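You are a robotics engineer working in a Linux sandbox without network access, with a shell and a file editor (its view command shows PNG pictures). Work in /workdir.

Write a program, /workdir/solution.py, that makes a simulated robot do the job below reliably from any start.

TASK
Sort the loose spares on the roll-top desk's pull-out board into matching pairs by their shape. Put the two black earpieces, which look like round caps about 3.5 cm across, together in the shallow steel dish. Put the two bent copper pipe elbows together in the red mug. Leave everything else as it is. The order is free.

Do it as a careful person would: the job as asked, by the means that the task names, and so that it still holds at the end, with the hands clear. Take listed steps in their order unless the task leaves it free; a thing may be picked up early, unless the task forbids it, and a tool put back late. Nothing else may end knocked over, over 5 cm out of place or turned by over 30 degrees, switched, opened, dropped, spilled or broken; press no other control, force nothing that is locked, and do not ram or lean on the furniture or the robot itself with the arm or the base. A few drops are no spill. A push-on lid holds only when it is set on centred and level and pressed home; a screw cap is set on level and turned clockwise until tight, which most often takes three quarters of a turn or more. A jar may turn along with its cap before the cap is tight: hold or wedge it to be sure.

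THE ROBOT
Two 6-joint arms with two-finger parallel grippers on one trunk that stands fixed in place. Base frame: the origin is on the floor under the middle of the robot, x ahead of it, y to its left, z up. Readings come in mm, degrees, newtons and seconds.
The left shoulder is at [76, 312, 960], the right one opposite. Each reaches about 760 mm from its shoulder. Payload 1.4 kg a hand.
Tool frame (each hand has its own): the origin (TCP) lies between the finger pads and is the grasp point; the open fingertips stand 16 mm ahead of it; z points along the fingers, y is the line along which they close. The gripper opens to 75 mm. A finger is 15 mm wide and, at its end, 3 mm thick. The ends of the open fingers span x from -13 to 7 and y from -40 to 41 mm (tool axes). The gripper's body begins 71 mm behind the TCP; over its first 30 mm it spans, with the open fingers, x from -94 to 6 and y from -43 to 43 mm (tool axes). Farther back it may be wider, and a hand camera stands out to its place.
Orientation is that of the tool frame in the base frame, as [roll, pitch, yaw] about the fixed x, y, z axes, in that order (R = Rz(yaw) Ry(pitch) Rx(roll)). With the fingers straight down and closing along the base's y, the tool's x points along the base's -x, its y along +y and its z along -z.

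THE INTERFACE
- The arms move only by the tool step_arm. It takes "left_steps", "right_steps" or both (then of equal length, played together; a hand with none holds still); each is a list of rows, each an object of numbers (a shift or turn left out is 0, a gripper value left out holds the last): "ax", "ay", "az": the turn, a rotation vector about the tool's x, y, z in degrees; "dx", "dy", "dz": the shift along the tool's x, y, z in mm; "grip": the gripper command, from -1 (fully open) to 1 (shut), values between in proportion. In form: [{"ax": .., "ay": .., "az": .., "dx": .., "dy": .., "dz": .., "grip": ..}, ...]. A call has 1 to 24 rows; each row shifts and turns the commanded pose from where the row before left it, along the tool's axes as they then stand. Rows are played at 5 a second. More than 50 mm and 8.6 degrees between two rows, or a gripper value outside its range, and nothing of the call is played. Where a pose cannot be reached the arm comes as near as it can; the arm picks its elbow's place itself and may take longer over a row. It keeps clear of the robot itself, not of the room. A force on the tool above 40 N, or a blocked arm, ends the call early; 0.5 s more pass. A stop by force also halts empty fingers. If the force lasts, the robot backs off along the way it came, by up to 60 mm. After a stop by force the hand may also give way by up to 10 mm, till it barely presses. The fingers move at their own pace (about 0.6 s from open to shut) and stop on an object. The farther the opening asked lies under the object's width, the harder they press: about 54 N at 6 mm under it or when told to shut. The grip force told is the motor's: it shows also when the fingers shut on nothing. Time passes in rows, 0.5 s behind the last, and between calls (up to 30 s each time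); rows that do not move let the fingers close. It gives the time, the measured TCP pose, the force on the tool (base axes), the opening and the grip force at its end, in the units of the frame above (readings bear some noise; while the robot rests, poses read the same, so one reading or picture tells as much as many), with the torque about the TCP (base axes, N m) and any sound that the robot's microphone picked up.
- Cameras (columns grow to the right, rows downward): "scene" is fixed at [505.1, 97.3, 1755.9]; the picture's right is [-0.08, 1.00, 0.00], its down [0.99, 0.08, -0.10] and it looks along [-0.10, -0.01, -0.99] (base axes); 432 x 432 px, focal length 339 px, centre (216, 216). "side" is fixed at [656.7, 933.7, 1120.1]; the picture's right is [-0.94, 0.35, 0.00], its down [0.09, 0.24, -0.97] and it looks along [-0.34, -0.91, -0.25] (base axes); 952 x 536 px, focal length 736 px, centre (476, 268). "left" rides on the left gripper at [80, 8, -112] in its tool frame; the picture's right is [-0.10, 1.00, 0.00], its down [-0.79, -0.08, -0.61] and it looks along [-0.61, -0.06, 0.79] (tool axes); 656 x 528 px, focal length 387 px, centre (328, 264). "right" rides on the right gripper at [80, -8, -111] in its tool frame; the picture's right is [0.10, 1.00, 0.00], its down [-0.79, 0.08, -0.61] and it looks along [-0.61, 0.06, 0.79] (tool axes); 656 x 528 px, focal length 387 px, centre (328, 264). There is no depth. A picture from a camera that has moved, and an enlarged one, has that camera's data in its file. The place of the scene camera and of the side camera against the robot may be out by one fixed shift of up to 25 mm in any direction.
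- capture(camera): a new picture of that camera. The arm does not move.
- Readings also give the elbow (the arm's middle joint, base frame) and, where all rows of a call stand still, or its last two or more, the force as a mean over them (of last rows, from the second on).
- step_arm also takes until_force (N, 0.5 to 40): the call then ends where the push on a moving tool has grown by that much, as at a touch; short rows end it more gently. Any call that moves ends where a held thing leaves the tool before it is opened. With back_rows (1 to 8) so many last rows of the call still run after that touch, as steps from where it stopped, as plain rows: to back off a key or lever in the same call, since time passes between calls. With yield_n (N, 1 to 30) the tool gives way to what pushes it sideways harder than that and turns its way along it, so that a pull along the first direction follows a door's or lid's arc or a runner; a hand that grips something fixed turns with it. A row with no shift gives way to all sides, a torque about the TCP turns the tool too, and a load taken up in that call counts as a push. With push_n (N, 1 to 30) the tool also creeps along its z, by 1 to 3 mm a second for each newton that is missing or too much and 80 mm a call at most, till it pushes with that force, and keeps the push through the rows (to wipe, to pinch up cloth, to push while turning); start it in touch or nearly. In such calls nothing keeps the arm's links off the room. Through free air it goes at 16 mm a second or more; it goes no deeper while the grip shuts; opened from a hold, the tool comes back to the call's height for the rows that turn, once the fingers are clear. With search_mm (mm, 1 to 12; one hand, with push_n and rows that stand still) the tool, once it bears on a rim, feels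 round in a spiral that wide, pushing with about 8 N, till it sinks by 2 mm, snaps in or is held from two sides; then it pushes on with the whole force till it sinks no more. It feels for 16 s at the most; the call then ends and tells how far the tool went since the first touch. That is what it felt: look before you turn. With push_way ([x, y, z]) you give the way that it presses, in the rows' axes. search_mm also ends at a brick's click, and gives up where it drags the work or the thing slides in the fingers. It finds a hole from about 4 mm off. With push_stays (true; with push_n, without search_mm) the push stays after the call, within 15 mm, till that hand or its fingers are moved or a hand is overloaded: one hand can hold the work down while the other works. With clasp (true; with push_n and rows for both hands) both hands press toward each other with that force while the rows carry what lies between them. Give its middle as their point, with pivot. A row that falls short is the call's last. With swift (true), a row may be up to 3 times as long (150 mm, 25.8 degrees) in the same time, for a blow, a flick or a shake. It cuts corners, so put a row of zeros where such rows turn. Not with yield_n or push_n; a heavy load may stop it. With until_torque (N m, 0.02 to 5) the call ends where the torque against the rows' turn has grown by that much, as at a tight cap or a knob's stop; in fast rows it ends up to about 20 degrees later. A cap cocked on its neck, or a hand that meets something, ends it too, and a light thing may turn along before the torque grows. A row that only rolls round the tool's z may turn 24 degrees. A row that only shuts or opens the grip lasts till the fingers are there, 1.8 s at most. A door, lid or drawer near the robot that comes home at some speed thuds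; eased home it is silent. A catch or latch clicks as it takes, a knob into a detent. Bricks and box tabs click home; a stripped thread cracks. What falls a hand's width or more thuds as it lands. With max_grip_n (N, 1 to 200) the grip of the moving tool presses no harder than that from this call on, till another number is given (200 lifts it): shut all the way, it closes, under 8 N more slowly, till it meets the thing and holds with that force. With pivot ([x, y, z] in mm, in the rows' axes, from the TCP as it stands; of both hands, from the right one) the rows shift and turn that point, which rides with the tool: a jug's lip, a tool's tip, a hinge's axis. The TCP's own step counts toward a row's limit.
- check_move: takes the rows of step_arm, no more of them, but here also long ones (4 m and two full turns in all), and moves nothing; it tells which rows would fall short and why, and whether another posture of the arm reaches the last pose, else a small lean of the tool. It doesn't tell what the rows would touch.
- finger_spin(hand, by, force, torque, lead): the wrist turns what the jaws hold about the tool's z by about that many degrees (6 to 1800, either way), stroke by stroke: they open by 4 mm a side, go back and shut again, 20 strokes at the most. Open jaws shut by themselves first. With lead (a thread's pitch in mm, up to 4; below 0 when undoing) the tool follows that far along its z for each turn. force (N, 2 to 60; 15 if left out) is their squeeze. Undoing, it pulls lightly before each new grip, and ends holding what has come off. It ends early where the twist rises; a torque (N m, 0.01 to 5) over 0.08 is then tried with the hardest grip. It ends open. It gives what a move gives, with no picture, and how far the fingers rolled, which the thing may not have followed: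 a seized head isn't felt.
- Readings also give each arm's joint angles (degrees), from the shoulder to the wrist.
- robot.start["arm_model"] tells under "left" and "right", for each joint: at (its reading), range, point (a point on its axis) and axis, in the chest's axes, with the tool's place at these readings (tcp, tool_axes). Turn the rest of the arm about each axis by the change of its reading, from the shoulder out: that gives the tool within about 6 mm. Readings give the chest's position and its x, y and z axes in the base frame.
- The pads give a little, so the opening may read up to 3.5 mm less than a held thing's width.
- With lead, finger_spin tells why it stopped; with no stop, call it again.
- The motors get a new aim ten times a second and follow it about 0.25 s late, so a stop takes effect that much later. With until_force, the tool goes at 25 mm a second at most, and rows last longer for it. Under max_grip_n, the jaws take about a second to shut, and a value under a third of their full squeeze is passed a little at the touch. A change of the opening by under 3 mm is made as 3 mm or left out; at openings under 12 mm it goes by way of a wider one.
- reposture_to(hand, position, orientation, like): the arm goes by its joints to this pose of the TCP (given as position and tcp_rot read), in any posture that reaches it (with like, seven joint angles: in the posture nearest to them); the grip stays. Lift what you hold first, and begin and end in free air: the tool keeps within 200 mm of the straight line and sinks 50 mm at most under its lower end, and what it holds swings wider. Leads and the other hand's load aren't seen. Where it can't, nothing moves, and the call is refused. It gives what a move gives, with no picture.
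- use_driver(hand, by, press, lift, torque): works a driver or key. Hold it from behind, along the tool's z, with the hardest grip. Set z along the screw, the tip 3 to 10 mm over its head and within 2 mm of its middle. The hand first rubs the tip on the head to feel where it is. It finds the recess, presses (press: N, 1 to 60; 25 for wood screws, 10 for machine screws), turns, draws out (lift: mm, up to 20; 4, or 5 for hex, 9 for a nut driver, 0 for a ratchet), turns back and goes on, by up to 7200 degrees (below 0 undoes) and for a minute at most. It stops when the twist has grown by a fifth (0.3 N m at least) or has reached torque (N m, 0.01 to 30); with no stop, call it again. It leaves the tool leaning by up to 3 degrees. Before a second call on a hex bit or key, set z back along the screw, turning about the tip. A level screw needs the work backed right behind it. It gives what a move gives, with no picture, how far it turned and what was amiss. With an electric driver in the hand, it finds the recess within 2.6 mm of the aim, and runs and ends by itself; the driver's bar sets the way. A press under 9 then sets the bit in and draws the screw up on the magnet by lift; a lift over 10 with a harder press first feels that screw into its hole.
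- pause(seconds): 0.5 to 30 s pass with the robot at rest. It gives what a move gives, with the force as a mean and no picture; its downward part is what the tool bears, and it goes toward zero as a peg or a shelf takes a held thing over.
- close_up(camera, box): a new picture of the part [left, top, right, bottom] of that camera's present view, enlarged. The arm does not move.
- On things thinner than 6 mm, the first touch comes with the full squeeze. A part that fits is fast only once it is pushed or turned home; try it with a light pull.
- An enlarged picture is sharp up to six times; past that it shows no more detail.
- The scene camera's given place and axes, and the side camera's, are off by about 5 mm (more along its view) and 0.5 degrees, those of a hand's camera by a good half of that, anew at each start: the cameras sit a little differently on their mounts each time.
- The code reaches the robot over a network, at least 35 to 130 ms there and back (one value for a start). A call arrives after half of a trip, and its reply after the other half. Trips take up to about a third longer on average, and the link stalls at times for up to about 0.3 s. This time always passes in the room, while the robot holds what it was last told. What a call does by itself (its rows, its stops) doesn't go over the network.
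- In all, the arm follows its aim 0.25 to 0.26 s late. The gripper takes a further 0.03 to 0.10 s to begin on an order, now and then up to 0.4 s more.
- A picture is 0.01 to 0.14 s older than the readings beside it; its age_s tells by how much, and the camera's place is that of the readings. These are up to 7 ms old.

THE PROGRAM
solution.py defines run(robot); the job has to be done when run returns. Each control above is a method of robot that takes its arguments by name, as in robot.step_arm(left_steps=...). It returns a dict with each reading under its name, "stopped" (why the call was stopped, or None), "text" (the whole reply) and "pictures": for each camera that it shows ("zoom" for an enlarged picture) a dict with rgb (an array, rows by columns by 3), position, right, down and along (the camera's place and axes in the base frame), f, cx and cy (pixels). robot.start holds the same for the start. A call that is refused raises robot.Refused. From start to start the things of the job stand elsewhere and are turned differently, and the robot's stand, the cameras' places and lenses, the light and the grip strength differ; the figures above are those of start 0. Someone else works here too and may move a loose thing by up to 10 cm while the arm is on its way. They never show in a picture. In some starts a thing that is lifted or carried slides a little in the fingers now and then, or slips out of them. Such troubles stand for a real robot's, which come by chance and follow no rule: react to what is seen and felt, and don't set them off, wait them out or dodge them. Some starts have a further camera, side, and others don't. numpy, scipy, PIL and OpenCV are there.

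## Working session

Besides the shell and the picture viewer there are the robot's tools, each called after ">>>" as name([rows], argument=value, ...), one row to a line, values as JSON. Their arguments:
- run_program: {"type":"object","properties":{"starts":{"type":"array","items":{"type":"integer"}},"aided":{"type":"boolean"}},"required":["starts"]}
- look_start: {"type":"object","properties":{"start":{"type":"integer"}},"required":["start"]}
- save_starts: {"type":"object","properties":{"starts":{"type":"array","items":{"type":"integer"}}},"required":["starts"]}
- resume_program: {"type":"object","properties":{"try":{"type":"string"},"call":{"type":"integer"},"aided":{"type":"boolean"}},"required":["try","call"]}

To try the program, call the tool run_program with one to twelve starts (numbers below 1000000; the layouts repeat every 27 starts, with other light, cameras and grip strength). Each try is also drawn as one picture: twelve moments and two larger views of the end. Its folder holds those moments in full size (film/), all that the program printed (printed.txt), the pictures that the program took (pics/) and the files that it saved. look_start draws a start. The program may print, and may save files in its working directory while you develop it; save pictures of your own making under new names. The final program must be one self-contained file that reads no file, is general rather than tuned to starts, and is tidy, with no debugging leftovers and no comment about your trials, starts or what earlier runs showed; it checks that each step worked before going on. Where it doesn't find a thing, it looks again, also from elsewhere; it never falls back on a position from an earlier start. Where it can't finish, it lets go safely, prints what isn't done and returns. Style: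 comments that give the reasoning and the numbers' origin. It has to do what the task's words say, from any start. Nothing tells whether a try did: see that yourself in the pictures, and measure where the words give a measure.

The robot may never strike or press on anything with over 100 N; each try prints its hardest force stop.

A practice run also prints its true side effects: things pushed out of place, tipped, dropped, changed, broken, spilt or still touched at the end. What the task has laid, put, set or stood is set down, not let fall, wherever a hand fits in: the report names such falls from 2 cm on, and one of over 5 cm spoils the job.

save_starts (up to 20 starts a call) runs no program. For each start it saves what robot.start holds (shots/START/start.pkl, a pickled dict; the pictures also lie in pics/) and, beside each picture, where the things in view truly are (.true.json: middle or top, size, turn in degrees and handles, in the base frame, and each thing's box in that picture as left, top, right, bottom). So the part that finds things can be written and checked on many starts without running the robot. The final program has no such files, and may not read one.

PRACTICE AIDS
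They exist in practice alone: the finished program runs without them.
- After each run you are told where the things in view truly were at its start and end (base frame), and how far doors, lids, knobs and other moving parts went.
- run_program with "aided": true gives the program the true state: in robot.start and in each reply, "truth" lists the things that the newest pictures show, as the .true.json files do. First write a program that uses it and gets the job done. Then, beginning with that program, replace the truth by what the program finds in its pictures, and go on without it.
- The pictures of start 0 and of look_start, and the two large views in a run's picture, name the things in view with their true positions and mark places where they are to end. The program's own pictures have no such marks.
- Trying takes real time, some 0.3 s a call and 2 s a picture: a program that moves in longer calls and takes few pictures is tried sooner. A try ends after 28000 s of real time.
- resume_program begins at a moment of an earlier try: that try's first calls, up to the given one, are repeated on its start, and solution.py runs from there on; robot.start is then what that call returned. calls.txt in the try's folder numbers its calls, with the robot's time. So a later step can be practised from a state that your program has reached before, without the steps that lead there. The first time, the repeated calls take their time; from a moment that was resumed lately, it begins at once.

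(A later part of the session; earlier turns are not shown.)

View /workdir/v/a.png

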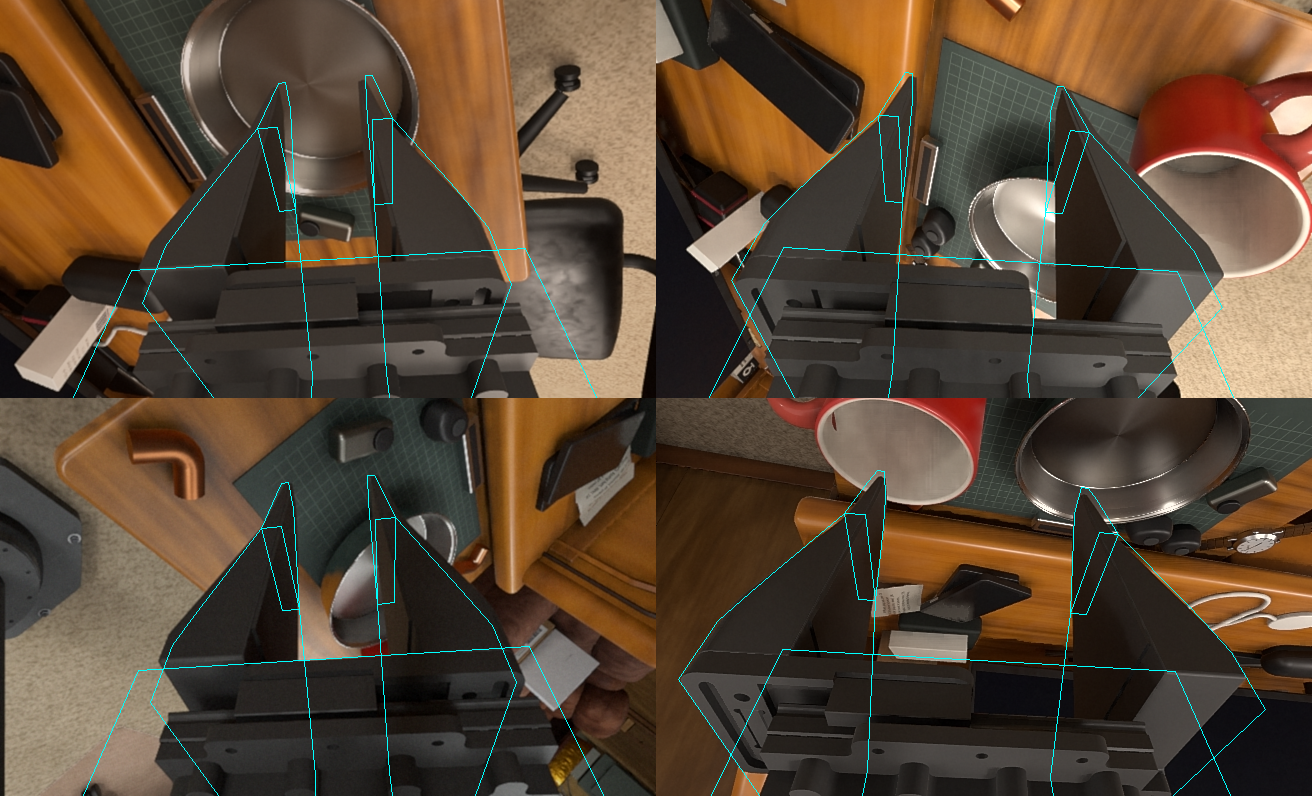

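```bash
cd /workdir && ls && cat build.py && cat src/a_head.py src/b_arm.py
```

```text
build.py
explib.py
kin.py
mont.py
pics
runs
shots
sol.py
solution.py
src
start0
t1.py
t2.py
tab.py
tools.py
v
vis0.py
import glob,sys
src=''.join(open(f).read() for f in sorted(glob.glob('/workdir/src/*.py')))
open('/workdir/sol.py','w').write(src.rstrip()+'\n')
"""Sorts the spares on the pull-out board: earpieces into the dish, elbows into the mug.

How it works
  * The scene camera's close-ups are joined into one picture from above. It gives the
    places of all things, and serves as a map of the board's grain and the mat's grid.
  * The joint readings miss the hand's true pose by degrees, so each hand picture is laid
    over that map. This tells where the hand really is, and the readings are corrected.
  * With its fingers straight down an arm reaches only the front of the board. Every grasp
    and release is therefore chosen among many leaning poses, by reach and by clearance
    between a point model of the hand and a model of the desk and the things on it.
  * The thing is looked at again just before it is taken, and so is its container before
    it is let go. After each thing the board is surveyed anew, and what is left is done next.

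Units are mm, degrees and newtons, in the base frame as the scene camera gives it.
"""
import copy
import itertools

import cv2
import numpy as np
from scipy.spatial.transform import Rotation


# ---------------------------------------------------------------- small geometry

UP = np.array([0.0, 0.0, 1.0])


def rot(axis, degrees):
    """Rotation matrices about axis 0, 1 or 2, for any array of angles."""
    angle = np.radians(np.asarray(degrees, float))
    i, j = (axis + 1) % 3, (axis + 2) % 3
    R = np.zeros(angle.shape + (3, 3))
    R[..., axis, axis] = 1
    R[..., i, i] = R[..., j, j] = np.cos(angle)
    R[..., j, i] = np.sin(angle)
    R[..., i, j] = -np.sin(angle)
    return R


def turn(vector):
    """Rotation matrices from rotation vectors in degrees."""
    return Rotation.from_rotvec(vector, degrees=True).as_matrix()


def turn_of(R):
    return Rotation.from_matrix(R).as_rotvec(degrees=True)


def norm(v):
    return np.sqrt(np.einsum("...i,...i->...", v, v))


def unit(v):
    return v / (norm(v)[..., None] + 1e-9)


def apply(R, v):
    """R times v, for stacks of either."""
    return np.einsum("...ij,...j->...i", R, v)


def placed(points, p, R):
    """Points of a body at each of the poses p, R."""
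    return points @ np.swapaxes(R, -1, -2) + p[..., None, :]


def combinations(*values):
    """All combinations of the values, one column for each argument."""
    return np.stack(np.meshgrid(*values, indexing="ij"), -1).reshape(-1, len(values)).astype(float)


def ring(rx, ry, z, count=24):
    angle = np.arange(count) * 2 * np.pi / count
    return np.column_stack([rx * np.cos(angle), ry * np.sin(angle), np.full(count, z)])


def climb(score, x, steps, rounds=4):
    """Pattern search: the nearby x of highest score, with the steps halved each round."""
    x, steps = np.array(x, float), np.array(steps, float)
    moves = combinations(*[(0, -1, 1)] * len(x))
    for _ in range(rounds):
        for _ in range(12):
            scores = score(x + moves * steps)
            best = int(np.argmax(scores))
            x = x + moves[best] * steps
            if best == 0:
                break
        steps = steps / 2
    return x, float(scores[best])


# ---------------------------------------------------------------- arm and hand
# Link sizes and joint ranges are those of robot.start["arm_model"], without its idle third
# joint: base, shoulder, elbow, wrist pitch, wrist yaw, roll. The two arms mirror each other.

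SIDE = {"left": 1, "right": -1}
JOINT_LOW = np.array([-148, -88, 20, -88, 2, -118.0])   # the elbow is straight at 13.8
JOINT_HIGH = np.array([173, 118, 175, 88, 178, 118.0])
SHOULDER_OUT, UPPER_ARM, FOREARM, WRIST = 20.0, 264.0, np.array([-60.0, 0, 245]), 73.8
WRIST_TO_TCP = np.array([44.0, 0, 166.5])
FINGERS_DOWN = np.diag([-1.0, 1, -1])
FULL_OPENING = 75.0


def arm_base(hand):
    return np.array([60.0, 300 * SIDE[hand], 960])


def forward(hand, q):
    """The tool's pose at the joint angles q."""
    side = SIDE[hand]
    base = rot(2, -side * q[..., 0])
    upper = base @ rot(1, q[..., 1])
    fore = upper @ rot(1, q[..., 2])
    wrist = fore @ rot(1, q[..., 3])
    R = wrist @ rot(1, -180) @ rot(0, side * (q[..., 4] - 90)) @ rot(2, side * q[..., 5]) @ FINGERS_DOWN
    p = (arm_base(hand) + SHOULDER_OUT * base[..., 0] + UPPER_ARM * upper[..., 2] + fore @ FOREARM
         + WRIST * wrist[..., 2] + R @ WRIST_TO_TCP)
    return p, R


def inverse(hand, p, R):
    """The joint angles of a pose; NaN where the arm is too short."""
    side = SIDE[hand]
    wrist = p - R @ WRIST_TO_TCP - arm_base(hand)
    heading = np.degrees(np.arctan2(wrist[..., 1], wrist[..., 0]))
    M = rot(2, -heading) @ R @ FINGERS_DOWN
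    pitch = np.arctan2(M[..., 0, 2], M[..., 2, 2]) + np.pi
    yaw = np.arcsin(np.clip(-M[..., 1, 2], -1, 1))
    roll = np.arctan2(M[..., 1, 0], M[..., 1, 1])
    out = norm(wrist[..., :2]) - SHOULDER_OUT - WRIST * np.sin(pitch)
    up = wrist[..., 2] - WRIST * np.cos(pitch)
    length = norm(FOREARM)
    cosine = (out ** 2 + up ** 2 - UPPER_ARM ** 2 - length ** 2) / (2 * UPPER_ARM * length)
    bend = np.arccos(np.where(np.abs(cosine) <= 1, cosine, np.nan))
    shoulder = np.arctan2(out, up) - np.arctan2(length * np.sin(bend), UPPER_ARM + length * np.cos(bend))
    elbow = bend + np.arctan2(-FOREARM[0], FOREARM[2])
    angles = np.degrees([shoulder, elbow, pitch - shoulder - elbow, np.pi / 2 + side * yaw, side * roll])
    return np.stack([-side * heading, *angles], -1)


def joint_margin(q):
    """Degrees to the nearest joint limit; far below zero for a pose out of reach."""
    return np.nan_to_num(np.minimum(q - JOINT_LOW, JOINT_HIGH - q).min(-1), nan=-99)


# A finger is a wedge, measured in pictures from the side: its edge toward the camera is
# straight, at x = 7. Rows: z in the tool frame, x of the slanting edge, thickness.
FINGER = np.array([(-70, -95, 22), (-56, -95, 22), (-47, -95, 19), (-41, -75, 17), (-34, -57, 14),
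                   (-24, -44, 10.5), (-12, -33, 6.5), (8, -13, 3.7), (16, -5, 2.5)])
FINGER_FRONT, FINGER_TIP = 7.0, 16.0
BODY = combinations((-94, 7), (-43, 43), (-101, -62))


def finger_points(spacing):
    """Points on the skin of the finger on the +y side, with its pad at y = 0."""
    points = []
    z = FINGER_TIP
    while z > FINGER[0, 0]:
        back, thickness = (np.interp(z, FINGER[:, 0], FINGER[:, i]) for i in (1, 2))
        step = spacing * (1 + (FINGER_TIP - z) / 50)  # finest at the tips, where room is tightest
        xs = np.linspace(back, FINGER_FRONT, int((FINGER_FRONT - back) / (1.5 * step)) + 2)
        points += [(x, thickness, z) for x in xs] + [(x, 0, z) for x in xs[[0, -1]]]
        z -= step
    return np.array(points)


def body_points(hand, spacing):
    """Points on the gripper's body, its motor, the wrist, and the camera on its rod."""
    box = combinations(*[np.linspace(low, high, int((high - low) / spacing) + 2)
                         for low, high in zip(BODY[0], BODY[-1])])
    shell = box[np.any((box == BODY[0]) | (box == BODY[-1]), 1)]
    motor = [ring(36, 36, z, 8) + (-44, 0, 0) for z in (-120, -160, -200)]
    camera = np.array([83, 8 * SIDE[hand], -115])
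    rod = [np.array([-10, 0, -125]) * (1 - t) + camera * t + (0, y, 7) for t in (0.3, 0.5, 0.7) for y in (-6, 6)]
    return np.concatenate([shell, *motor, rod, camera + combinations(*[(-12, 12)] * 3) @ rot(1, 37.7)])


class HandShape:
    def __init__(self, hand, spacing):
        self.finger, self.body = finger_points(spacing), body_points(hand, 4 * spacing)

    def fingers(self, opening):
        one = self.finger + (0, opening / 2, 0)
        return np.concatenate([one, one * (1, -1, 1)])

    def points(self, opening):
        return np.concatenate([self.fingers(opening), self.body])


def hand_hulls(opening):
    """Convex parts, in the tool frame, that together cover what the hand camera sees of the hand."""
    hulls = [BODY]
    for side in (1, -1):
        for levels in (FINGER[:7], FINGER[6:]):
            hulls.append(np.array([(x, side * (opening / 2 + y), z) for z, back, thickness in levels
                                   for x in (back, FINGER_FRONT) for y in (0, thickness)]))
    return hulls
```

```bash
cd /workdir && cat src/c_view.py src/d_board.py
```

```text
# ---------------------------------------------------------------- pictures

def blur(image, sigma):
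    return cv2.GaussianBlur(np.asarray(image, np.float32), (0, 0), sigma)


def disc(radius):
    return cv2.getStructuringElement(cv2.MORPH_ELLIPSE, (2 * int(radius) + 1,) * 2)


def grown(mask, radius):
    return cv2.dilate(mask.astype(np.uint8), disc(radius)) > 0


def shrunk(mask, radius):
    return cv2.erode(mask.astype(np.uint8), disc(radius)) > 0


def ramp(value, low, high):
    return np.clip((value - low) / (high - low), 0, 1)


def fill_hull(mask, pixels, value):
    hull = cv2.convexHull(np.clip(pixels.reshape(-1, 2), -8000, 8000).round().astype(np.int32))
    cv2.fillConvexPoly(mask, hull, value)


def plane_grid(centre, half_x, half_y, step):
    """Points of a level plane, rows along x and columns along y."""
    x, y = np.meshgrid(np.arange(-half_x, half_x, step), np.arange(-half_y, half_y, step), indexing="ij")
    return np.dstack([x, y, 0 * x]) + centre


class View:
    """A picture with its camera.

    Colours are judged by "red" = log(R / G), which shading leaves alone. Against grey things
    the mat lies about 0.16 lower, the wood 0.3 higher, copper 0.6 and the mug 0.7 or more.
    "yellow" = log(G / B) tells copper from the mug's glaze, "grey" is the log of the
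    brightness, and "free" marks the pixels that show the room and not the hand.
    """

    def __init__(self, picture):
        self.rgb = picture["rgb"]
        self.pos = np.array(picture["position"], float)
        axes = np.column_stack([picture["right"], picture["down"], picture["along"]])
        self.R = Rotation.from_matrix(axes).as_matrix()
        self.f = picture["f"]
        self.centre = np.array([picture["cx"], picture["cy"]]) - 0.5
        self.size = np.array(self.rgb.shape[1::-1])
        # The 6 counts that are added keep the grain of dark pixels from blowing up in the log.
        smooth = blur(self.rgb, 0.7) + 6
        self.red = np.log(smooth[..., 0] / smooth[..., 1])
        self.yellow = np.log(smooth[..., 1] / smooth[..., 2])
        self.grey = np.log(smooth.mean(2))
        self.free = np.ones(self.red.shape, np.float32)

    def project(self, points):
        local = (points - self.pos) @ self.R
        return self.centre + self.f * local[..., :2] / np.maximum(local[..., 2:], 1)

    def rays(self, pixels):
        xy = (pixels - self.centre) / self.f
        return np.concatenate([xy, np.ones_like(xy[..., :1])], -1) @ self.R.T

    def on_plane(self, pixels, z):
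        rays = self.rays(pixels)
        return self.pos + rays * (z - self.pos[2]) / rays[..., 2:]

    def sample(self, points, *images):
        """The images' values where the points (a 2-d array of them) show; 0 outside."""
        pixels = self.project(points).astype(np.float32)
        return [cv2.remap(image, pixels, None, cv2.INTER_LINEAR) for image in images]


def close_up(robot, view, point, half):
    """An enlarged scene picture that shows half mm to each side of the point."""
    middle = view.project(point)
    reach = half * view.f / norm(point - view.pos)
    low = np.clip(middle - reach, 0, view.size - 2 * reach - 1)
    box = [int(v) for v in (*low, *(low + 2 * reach))]
    return View(robot.close_up(camera="scene", box=box)["pictures"]["zoom"])


def joined(views, centre, step=0.6):
    """One picture straight down from the place that the views share, step mm to the pixel."""
    points = plane_grid(centre, 210, 300, step)
    colour = np.zeros(points.shape, np.float32)
    total = np.zeros(points.shape[:2], np.float32)
    for view in views:
        pixels = view.project(points)
        # Seams are blended over 30 px, and an enlarged picture outweighs the whole one.
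        weight = np.clip(np.minimum(pixels, view.size - 1 - pixels).min(-1), 0, 30) * (view.f / 1000) ** 4
        colour += view.sample(points, view.rgb)[0] * weight[..., None]
        total += weight
    pos = views[0].pos
    cy, cx = (pos - points[0, 0])[:2] / step + 0.5
    top = View(dict(rgb=colour / (total[..., None] + 1e-9), position=pos, right=(0, 1, 0), down=(1, 0, 0),
                    along=(0, 0, -1), f=(pos[2] - centre[2]) / step, cx=cx, cy=cy))
    top.free = shrunk(total > 0, 3).astype(np.float32)
    return top


# ---------------------------------------------------------------- the board

DESK_HEIGHT_GUESS = 740  # a usual desk height; it only aims the first close-ups
GRID_PITCH = 10.0        # the cutting mat's centimetre grid
MAT_THICKNESS = 3.0
DESK_EDGE = 276.0


def find_mat(view):
    """The mat's rough middle: a green patch of about A4 size with red wood around it."""
    points = plane_grid(np.array([575, 0, DESK_HEIGHT_GUESS]), 400, 600, 5)
    red, free = view.sample(points, view.red, view.free)
    red = np.where(free > 0.99, red, np.median(view.red))
    contrast = cv2.blur(red, (90, 62)) - cv2.blur(red, (58, 40))
    return points.reshape(-1, 3)[np.argmax(contrast)], float(contrast.max())


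def look_from_above(robot, mat):
    """Six close-ups, which cover the board however the camera is turned, joined to one picture."""
    whole = View(robot.capture(camera="scene")["pictures"]["scene"])
    tiles = [close_up(robot, whole, mat + (dx, dy, 0), 122) for dx in (-105, 65) for dy in (-185, -10, 165)]
    return joined([whole] + tiles, mat + (-20, -10, 0))


class Board:
    """Height, place and edges of the board. Its own frame starts at the front right corner."""

    def __init__(self, top, mat):
        points = plane_grid(mat, 100, 145, 0.5)
        red, grey = top.sample(points, top.red, top.grey)
        self.mat_red = float(np.percentile(red, 25))
        green = shrunk(red < self.mat_red + 0.08, 4)
        self.mat_grey = float(np.median(grey[green]))
        # The camera's height is known only to 3 cm; the grid's apparent pitch gives it to 1 mm.
        lines = np.clip(grey - blur(grey, 4), -0.1, 0.3) * green
        spectrum = np.abs(np.fft.rfft2(lines - lines[green].mean() * green, (2048, 2048)))
        fx, fy = np.meshgrid(np.fft.fftfreq(2048, 0.5), np.fft.rfftfreq(2048, 0.5), indexing="ij")
        frequency = np.hypot(fx, fy) * GRID_PITCH / 3  # the third harmonic is the more exact
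        power = spectrum ** 2 * (np.abs(frequency - 1) < 0.08)
        power *= power > 0.2 * power.max()
        scale = (power * frequency).sum() / power.sum()
        self.mat = top.pos + (mat - top.pos) * scale
        self.mat_z = self.mat[2]
        self.z = self.mat_z - MAT_THICKNESS

        points = plane_grid(self.mat - (0, 0, MAT_THICKNESS), 215, 300, 1.0)
        red, free = top.sample(points, top.red, top.free)
        rise_x, rise_y = np.gradient(blur(np.minimum(red, self.mat_red + 0.5), 1.5))
        seen = shrunk(free > 0.99, 6)
        rise_x, rise_y = rise_x * seen, rise_y * seen
        # An edge is where the red rises from floor to wood along most of a line outside the mat.
        front = [points[np.argmax(np.median(rise_x[:105, c - 70:c + 70], 1)), c] for c in (190, 400)]
        self.R = rot(2, np.degrees(np.arctan2(front[0][0] - front[1][0], front[1][1] - front[0][1])))
        right = points[170, np.argmax(np.median(rise_y[60:280, :145], 0))]
        left = points[170, 455 + np.argmin(np.median(rise_y[60:280, 455:], 0))]
        self.corner = right + self.R[:, 0] * ((front[0] - right) @ self.R[:, 0])
        self.width = float((left - right) @ self.R[:, 1])
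        self.wood_red = float(np.median(red[int(front[0][0] - points[0, 0, 0]) + 10:, 150:450][:40]))

    def local(self, points):
        return (points - self.corner) @ self.R

    def point(self, local):
        return np.asarray(local, float) @ self.R.T + self.corner

    def inside(self, points):
        """How far the points lie inside the edges of the board's open part."""
        x, y, _ = np.moveaxis(self.local(points), -1, 0)
        return np.minimum(np.minimum(x, DESK_EDGE - x), np.minimum(y, self.width - y))

    def surface_height(self, point, dish):
        if dish and dish.off_axis(point) < dish.floor_radius:
            return dish.floor
        return self.mat_z if np.all(np.abs(self.local(point) - self.local(self.mat))[:2] < (100, 145)) else self.z
```

```bash
cd /workdir && cat src/e_things.py; cat tools.py; cat t1.py
```

```text
# ---------------------------------------------------------------- the things
# All sizes were measured in enlarged pictures. A thing's pose is p and R; p is its middle
# (an elbow's: the point where the axes of its legs meet; a container's: the rim's middle).

class Thing:
    """A shape whose outline can be fitted to a picture."""

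    def __init__(self, p, yaw=0.0, score=0.0):
        self.p, self.R, self.score = np.array(p, float), rot(2, yaw), score

    @property
    def yaw(self):
        return float(np.degrees(np.arctan2(self.R[1, 0], self.R[0, 0])))

    def surface(self):
        return placed(self.points, self.p, self.R)

    def match(self, view, p, R, gap):
        """How well the picture shows the outline at these poses (up to 1), and the part in sight."""
        edge, outward = self.outline(view.pos, p, R)
        inside = view.sample(edge - gap * outward, view.red, view.grey, view.free)
        outside = view.sample(edge + gap * outward, view.red, view.grey, view.free)
        weight = inside[2] * outside[2]
        evidence = np.tanh(self.contrast(inside[0] - outside[0], inside[1] - outside[1]))
        seen = weight.mean(1)
        return (evidence * weight).mean(1) / np.maximum(seen, 0.4), seen

    def fitted(self, view, reach, yaw_reach):
        """A copy at the best place within reach mm and yaw_reach degrees, at the same height."""
        def score(x, gap):
            return self.match(view, self.p + x * (1, 1, 0), rot(2, x[:, 2]) @ self.R, gap)[0]

        shifts = np.arange(-reach, reach + 0.1, 3.0)
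        coarse = combinations(shifts, shifts, np.arange(-yaw_reach, yaw_reach + 0.1, 15))
        x = coarse[np.argmax(score(coarse, 3.0))]
        x, _ = climb(lambda x: score(x, 2.5), x, (2, 2, 8 * bool(yaw_reach)), 2)
        x, best = climb(lambda x: score(x, 1.3), x, (1, 1, 4 * bool(yaw_reach)), 3)
        found = copy.copy(self)
        found.p, found.R, found.score = self.p + x * (1, 1, 0), rot(2, x[2]) @ self.R, best
        return found


class Elbow(Thing):
    """An 18 mm pipe. Its legs run along x and y and end 31 mm from where their axes meet."""

    name = "copper elbow"
    radius, leg, bend = 9.0, 31.0, 11.0
    half_height = radius
    _angles = np.radians([0, 22.5, 45, 67.5, 90])
    axis = np.array([(x, 0, 0) for x in (31, 27, 23, 19, 15)]
                    + list(np.column_stack([11 - 11 * np.sin(_angles), 11 - 11 * np.cos(_angles), 0 * _angles]))
                    + [(0, y, 0) for y in (15, 19, 23, 27, 31)], float)
    along = unit(np.gradient(axis, axis=0))
    _round = ring(radius, radius, 0, 8)
    points = (axis[::2, None] + _round[:, :1] * np.cross(along, UP)[::2, None] + _round[:, 1:2] * UP).reshape(-1, 3)

    @property
    def middle(self):
        return self.p + self.R @ (8, 8, 0)

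    def outline(self, eye, p, R):
        axis, along = placed(self.axis, p, R), placed(self.along, 0 * p, R)
        sight = unit(axis - eye)
        side = unit(np.cross(along, sight))
        edge, outward = [axis[:, 1:-1] + s * self.radius * side[:, 1:-1] for s in (1, -1)], []
        outward += [side[:, 1:-1], -side[:, 1:-1]]
        for end, sign in ((0, -1), (-1, 1)):
            # Of an end's circle, the half that bulges out in the picture belongs to the outline.
            tip = sign * along[:, end]
            out = unit(tip - sight[:, end] * (tip * sight[:, end]).sum(-1, keepdims=True))
            bulge = np.cross(tip, side[:, end])
            bulge = bulge * np.sign((bulge * out).sum(-1, keepdims=True))
            across = np.array([-0.7, -0.35, 0, 0.35, 0.7])[:, None]
            edge.append(axis[:, end, None] + self.radius * (across * side[:, end, None]
                                                            + np.sqrt(1 - across ** 2) * bulge[:, None]))
            outward.append(np.repeat(out[:, None], len(across), 1))
        return np.concatenate(edge, 1), np.concatenate(outward, 1)

    @staticmethod
    def contrast(red, grey):
        return red / 0.2

    def distance(self, points):
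        x, y, z = np.moveaxis((points - self.p) @ self.R, -1, 0)
        far, near = np.maximum(x, y), np.minimum(x, y)
        in_bend = np.hypot(x - self.bend, y - self.bend) - self.bend
        radial = np.hypot(np.where(far < self.bend, in_bend, near), z) - self.radius
        return box_distance(radial, far - self.leg)


class Earpiece(Thing):
    """An oval barrel, 35 by 45 mm and 25 mm high, narrow along x."""

    name = "earpiece"
    half_height = 12.5
    # Width (as a share of the widest) against height.
    profile = ((0.72, -12.5), (0.92, -8.0), (1.0, -2.5), (0.9, 4.0), (0.72, 9.5), (0.35, 12.5))
    points = np.concatenate([ring(17.5 * width, 22.5 * width, z, 16) for width, z in profile])

    @property
    def middle(self):
        return self.p

    def outline(self, eye, p, R):
        sight = unit(p - eye)
        side = unit(np.cross(sight, (1.0, 0.3, 0.2)))
        circle = ring(1, 1, 0, 28)
        outward = circle[:, :1] * side[:, None] + circle[:, 1:2] * np.cross(sight, side)[:, None]
        # The outline passes through the farthest point of the body in each direction.
        n = outward @ R
        width, height = np.array(self.profile).T
        oval = np.hypot(17.5 * n[..., 0], 22.5 * n[..., 1]) + 1e-6
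        level = np.argmax(oval[..., None] * width + n[..., 2:] * height, -1)
        farthest = np.stack([17.5 ** 2 * n[..., 0] * width[level] / oval,
                             22.5 ** 2 * n[..., 1] * width[level] / oval, height[level]], -1)
        return farthest @ np.swapaxes(R, 1, 2) + p[:, None], outward

    @staticmethod
    def contrast(red, grey):
        return np.abs(red) / 0.12 - grey / 0.4

    def distance(self, points):
        x, y, z = np.moveaxis((points - self.p) @ self.R, -1, 0)
        width, height = np.array(self.profile).T
        level = np.hypot(x / 17.5, y / 22.5) + 1e-6
        radial = np.hypot(x, y) * (1 - np.interp(z, height, width) / level)
        return box_distance(radial, np.abs(z) - self.half_height)


class Container(Thing):
    """Round, open at the top, and found by its rim."""

    def outline(self, eye, p, R):
        outward = ring(1, 1, 0, 60)
        return p[:, None] + self.sighted_radius * outward, outward

    def off_axis(self, points):
        return norm((points - self.p)[..., :2])


class Dish(Container):
    name = "steel dish"
    height, sighted_radius, floor_radius = 42.0, 75.0, 62.0
    points = np.concatenate([ring(76, 76, 0), ring(68, 68, -height)])

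    @property
    def floor(self):
        return self.p[2] - self.height + 2

    @staticmethod
    def contrast(red, grey):
        return np.abs(red) / 0.12 + np.abs(grey) / 0.6

    def distance(self, points):
        """To the wall, which flares from 64 mm radius at the foot to 74 mm at the rim."""
        z = points[..., 2] - self.p[2]
        radius = np.interp(z, (-self.height, 0), (64, 74))
        return box_distance(np.abs(self.off_axis(points) - radius) - 2, z)


class Mug(Container):
    """Its x axis points along the handle. The edge sighted is that of the white inside."""

    name = "red mug"
    height, sighted_radius, inner_radius = 96.0, 37.7, 34.5
    points = np.concatenate([ring(41, 41, 0), ring(43, 43, -height)])
    handle = combinations((38, 80), (-9, 9), (-8, -80))

    @property
    def floor(self):
        return self.p[2] - self.height + 9

    @staticmethod
    def contrast(red, grey):
        return -red / 0.3 + grey / 0.8

    def distance(self, points):
        x, y, z = np.moveaxis((points - self.p) @ self.R, -1, 0)
        # The mug may stand 4 degrees aslant on the mat's edge, so the wall thickens downward.
        wall = box_distance(np.abs(np.hypot(x, y) - 37.5) - 2.5 + 0.04 * np.minimum(z, 0), z - 1)
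        return np.minimum(wall, box_distance(np.abs(x - 59) - 21, np.abs(y) - 9, z + 8))


def box_distance(*sides):
    """Signed distance to the region where all the given signed distances are negative."""
    outside = np.sqrt(sum(np.maximum(side, 0) ** 2 for side in sides))
    deepest = sides[0]
    for side in sides[1:]:
        deepest = np.maximum(deepest, side)
    return outside + np.minimum(deepest, 0)


def peaks(score, points, lowest, apart, count):
    """The points of the highest scores above lowest, at least apart mm from each other."""
    score, found = score.copy(), []
    while len(found) < count and score.max() > lowest:
        found.append(points.reshape(-1, 3)[np.argmax(score)])
        score[norm(points - found[-1]) < apart] = lowest
    return found


def mean_in(image, outer, inner=0):
    """The image's mean over a disc or ring around each pixel."""
    kernel = disc(outer).astype(np.float32)
    if inner:
        kernel -= np.pad(disc(inner), int(outer) - int(inner))
    return cv2.filter2D(image.astype(np.float32), -1, kernel / kernel.sum(), borderType=cv2.BORDER_CONSTANT)


def hiding(view, *bodies):
    """A copy of the view in which the pixels that these convex bodies cover don't count."""
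    view = copy.copy(view)
    view.free = view.free.copy()
    for body in bodies:
        fill_hull(view.free, view.project(body), 0)
    return view


class Finder:
    """Finds the things anywhere on the board, in a picture of any camera whose pose is right.

    Colour gives a few candidates, and the fit of the outline decides. mat_red and mat_grey
    are the mat's levels in this picture, against which the colours are judged.
    """

    STEP = 2.0

    def __init__(self, board, view, mat_red, mat_grey):
        self.board, self.view, self.mat_red, self.mat_grey = board, view, mat_red, mat_grey

    def layer(self, view, height):
        """The picture laid out on a level plane over the board."""
        points = self.board.point(plane_grid(np.array([150, self.board.width / 2, height]), 190, 270, self.STEP))
        red, yellow, grey, free = view.sample(points, view.red, view.yellow, view.grey, view.free)
        return points, red - self.mat_red, yellow, grey - self.mat_grey, free > 0.99

    def dish(self):
        points, red, _, _, free = self.layer(self.view, MAT_THICKNESS + Dish.height)
        steel = free * ramp(red, 0.02, 0.08) * ramp(red, 0.42, 0.32)
        score = mean_in(steel, 35) - mean_in(steel, 46, 40)
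        fits = [Dish(p).fitted(self.view, 18, 0) for p in peaks(score, points, 0.15, 30, 3)]
        return max((dish for dish in fits if dish.score > 0.6), key=lambda dish: dish.score, default=None)

    def mug(self):
        points, red, _, _, free = self.layer(self.view, Mug.height)
        glaze = free * ramp(red, 0.55, 0.85)
        score = np.sqrt(mean_in(glaze, 23, 18).clip(0) * mean_in(free * ramp(red, 0.42, 0.32), 17).clip(0) ** 4)
        fits = [Mug(p).fitted(self.view, 12, 0) for p in peaks(score, points, 0.03, 16, 5)]
        mug = max((mug for mug in fits if mug.score > 0.6), key=lambda mug: mug.score, default=None)
        if mug:
            # The handle is where a spoke over the top of a handle shows the most of the red glaze.
            yaws = np.arange(0, 360, 4)
            spokes = placed(combinations(range(50, 72, 3), (-3, 0, 3), (-18,)), mug.p[None], rot(2, yaws))
            view = self.view
            red, yellow = view.sample(spokes, view.red, view.yellow)
            mug.R = rot(2, yaws[np.argmax(np.minimum(red - yellow, 0.6).mean(1))])
        return mug

    def lying(self, kind, seed, dish):
        """The thing fitted near the seed, at the height of what it lies on."""
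        height = self.board.surface_height(seed, dish) + kind.half_height
        thing = kind(self.view.on_plane(self.view.project(seed), height))
        return thing

    def elbows(self, dish, mug):
        view = hiding(self.view, mug.surface(), placed(mug.handle, mug.p, mug.R)) if mug else self.view
        points, red, _, _, free = self.layer(view, Elbow.radius)
        on_board = self.board.inside(points) > -10
        copper = (free & on_board) * ramp(red - cv2.medianBlur(ramp(red, 0, 1).__mul__(255).astype(np.uint8), 31) / 255, 0.08, 0.25) * (red > 0.45)
        found = []
        for seed in peaks(mean_in(copper, 9), points, 0.12, 25, 6):
            z = self.board.surface_height(seed, dish) + Elbow.radius
            fits = [Elbow((*(seed - rot(2, yaw) @ (8, 8, 0))[:2], z), yaw).fitted(view, 12, 15)
                    for yaw in range(0, 360, 45)]
            found.append(max(fits, key=lambda elbow: elbow.score))
        return distinct(found, 0.55, 15)

    def earpieces(self, dish, mug):
        view = hiding(self.view, mug.surface()) if mug else self.view
        points, red, _, grey, free = self.layer(view, Earpiece.half_height + MAT_THICKNESS)
        on_board = self.board.inside(points) > -5
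        black = (free & on_board) * ramp(red, 0.02, 0.08) * ramp(red, 0.45, 0.35) * ramp(grey, 0.15, -0.15)
        found = []
        for seed in peaks(mean_in(black, 8), points, 0.4, 22, 6):
            z = self.board.surface_height(seed, dish) + Earpiece.half_height
            found.append(Earpiece((*seed[:2], z)).fitted(view, 9, 90))
        return distinct(found, 0.55, 25)


def distinct(things, lowest, apart):
    """The things that fit well enough, best first, each counted once."""
    kept = []
    for thing in sorted(things, key=lambda thing: -thing.score):
        if thing.score > lowest and all(norm(thing.middle - other.middle) > apart for other in kept):
            kept.append(thing)
    return kept


import json,cv2,numpy as np,pickle,glob
from scipy.spatial.transform import Rotation as Rot
np.set_printoptions(precision=1,suppress=True,linewidth=200)
def loadpic(path):
    path=path.rsplit('.',1)[0] if path.endswith('.png') else path
    p=json.load(open(path+'.json'))
    for k in('position','right','down','along'): p[k]=np.array(p[k],float)
    p['rgb']=cv2.imread(path+'.png')[:,:,::-1].copy()
    return p
def ray(p,uv):
    uv=np.asarray(uv,float)
    return p['along']+((uv[...,0:1]-p['cx'])*p['right']+(uv[...,1:2]-p['cy'])*p['down'])/p['f']
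def proj(p,P):
    d=np.array(P,float)-p['position']; z=d@p['along']
    return np.stack([p['cx']+p['f']*(d@p['right'])/z,p['cy']+p['f']*(d@p['down'])/z],-1)
def onplane(p,uv,P0,n):
    d=ray(p,uv); t=((np.array(P0)-p['position'])@n)/(d@n)
    return p['position']+d*t[...,None]
def start(s): return pickle.load(open(f'shots/{s}/start.pkl','rb'))
def truth(s):
    T={}
    for f in glob.glob(f'shots/{s}/pics/*.true.json'):
        for t in json.load(open(f))['things']: T[(t['name'],tuple(t['centre']))]=t
    o={}
    for k in sorted(T): o.setdefault(k[0],[]).append(T[k])
    return o
def save(name,im): cv2.imwrite('v/'+name+'.png',np.ascontiguousarray(im[:,:,::-1]) if im.ndim==3 else im)
def tile(ims,n):
    h=max(i.shape[0] for i in ims);w=max(i.shape[1] for i in ims)
    out=np.zeros((h*((len(ims)+n-1)//n),w*n,3),np.uint8)
    for k,i in enumerate(ims):
        if i.ndim==2: i=np.dstack([i]*3)
        out[k//n*h:k//n*h+i.shape[0],k%n*w:k%n*w+i.shape[1]]=i
    return out
def ortho(pics,z,x0,x1,y0,y1,s=1.0):
    Y,X=np.meshgrid(np.arange(y0,y1,1/s),np.arange(x0,x1,1/s))
    P=np.dstack([X,Y,np.full_like(X,z)])
    out=np.zeros(X.shape+(3,),np.uint8)
    for p in pics:
        uv=proj(p,P).astype(np.float32)-0.5
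        H,W=p['rgb'].shape[:2]
        m=(uv[...,0]>=0)&(uv[...,0]<=W-1)&(uv[...,1]>=0)&(uv[...,1]<=H-1)
        out[m]=cv2.remap(p['rgb'],uv[...,0],uv[...,1],cv2.INTER_LINEAR)[m]
    return out
class Replay:
    """answers capture/close_up from a list of pictures"""
    def __init__(s,pics): s.p=list(pics)
    def capture(s,camera): return {'pictures':{camera:s.p.pop(0)}}
    def close_up(s,camera,box): return {'pictures':{'zoom':s.p.pop(0)}}
from tools import *
import sol as S,time
np.set_printoptions(precision=1)
def draw(v,things,im=None):
    im=np.clip(v.rgb,0,255).astype(np.uint8).copy() if im is None else im
    for t in things:
        if t is None: continue
        e,o=t.outline(v.pos,t.p[None],t.R[None])
        for u in v.project(e[0]): cv2.circle(im,(int(round(u[0]*8)),int(round(u[1]*8))),8,(0,255,255),-1,cv2.LINE_AA,3)
        if isinstance(t,S.Mug): cv2.line(im,*[tuple(int(x) for x in v.project(t.p+t.R@[r,0,-18])) for r in(40,78)],(0,255,0))
        u=v.project(t.p);cv2.putText(im,'%.2f'%t.score,(int(u[0]),int(u[1])),0,0.5,(255,255,0))
    return im
if __name__=='__main__':
  ims=[]
  for s in(2,7,11):
    L=pickle.load(open(f'runs/005_start{s}/log.pkl','rb'));T=truth(s);D=np.array(T['steel parts dish'][0]['centre'])
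    Z=[S.View(e['pic']) for e in L if e.get('cam')=='scene']
    t0=time.time()
    m,c=S.find_mat(Z[0]); top=S.joined(Z,m+(-20,-10,0)); b=S.Board(top,m)
    F=S.Finder(b,top,b.mat_red,b.mat_grey); d=F.dish(); g=F.mug(); el=F.elbows(d,g); ea=F.earpieces(d,g)
    print(s,time.time()-t0,'dish',d.p-D,'mug',g.p-T['mug'][0]['centre']+19*S.rot(2,T['mug'][0]['yaw'])[:,0],g.yaw)
    for e in el:
        c=e.p+e.R@[10.5,10.5,0]; t=min(T['copper elbow'],key=lambda t:np.linalg.norm(c-t['centre'])); print('  elbow',c,c-t['centre'],(e.yaw-t['yaw'])%360)
    for e in ea:
        c=e.p; t=min(T['earpiece'],key=lambda t:np.linalg.norm(c-t['centre'])); print('  ear',c,c-t['centre'],(e.yaw-t['yaw']+90)%180-90)
    ims.append(draw(top,[d,g]+el+ea)[50:650,30:970])
  save('a',tile(ims,2))
```

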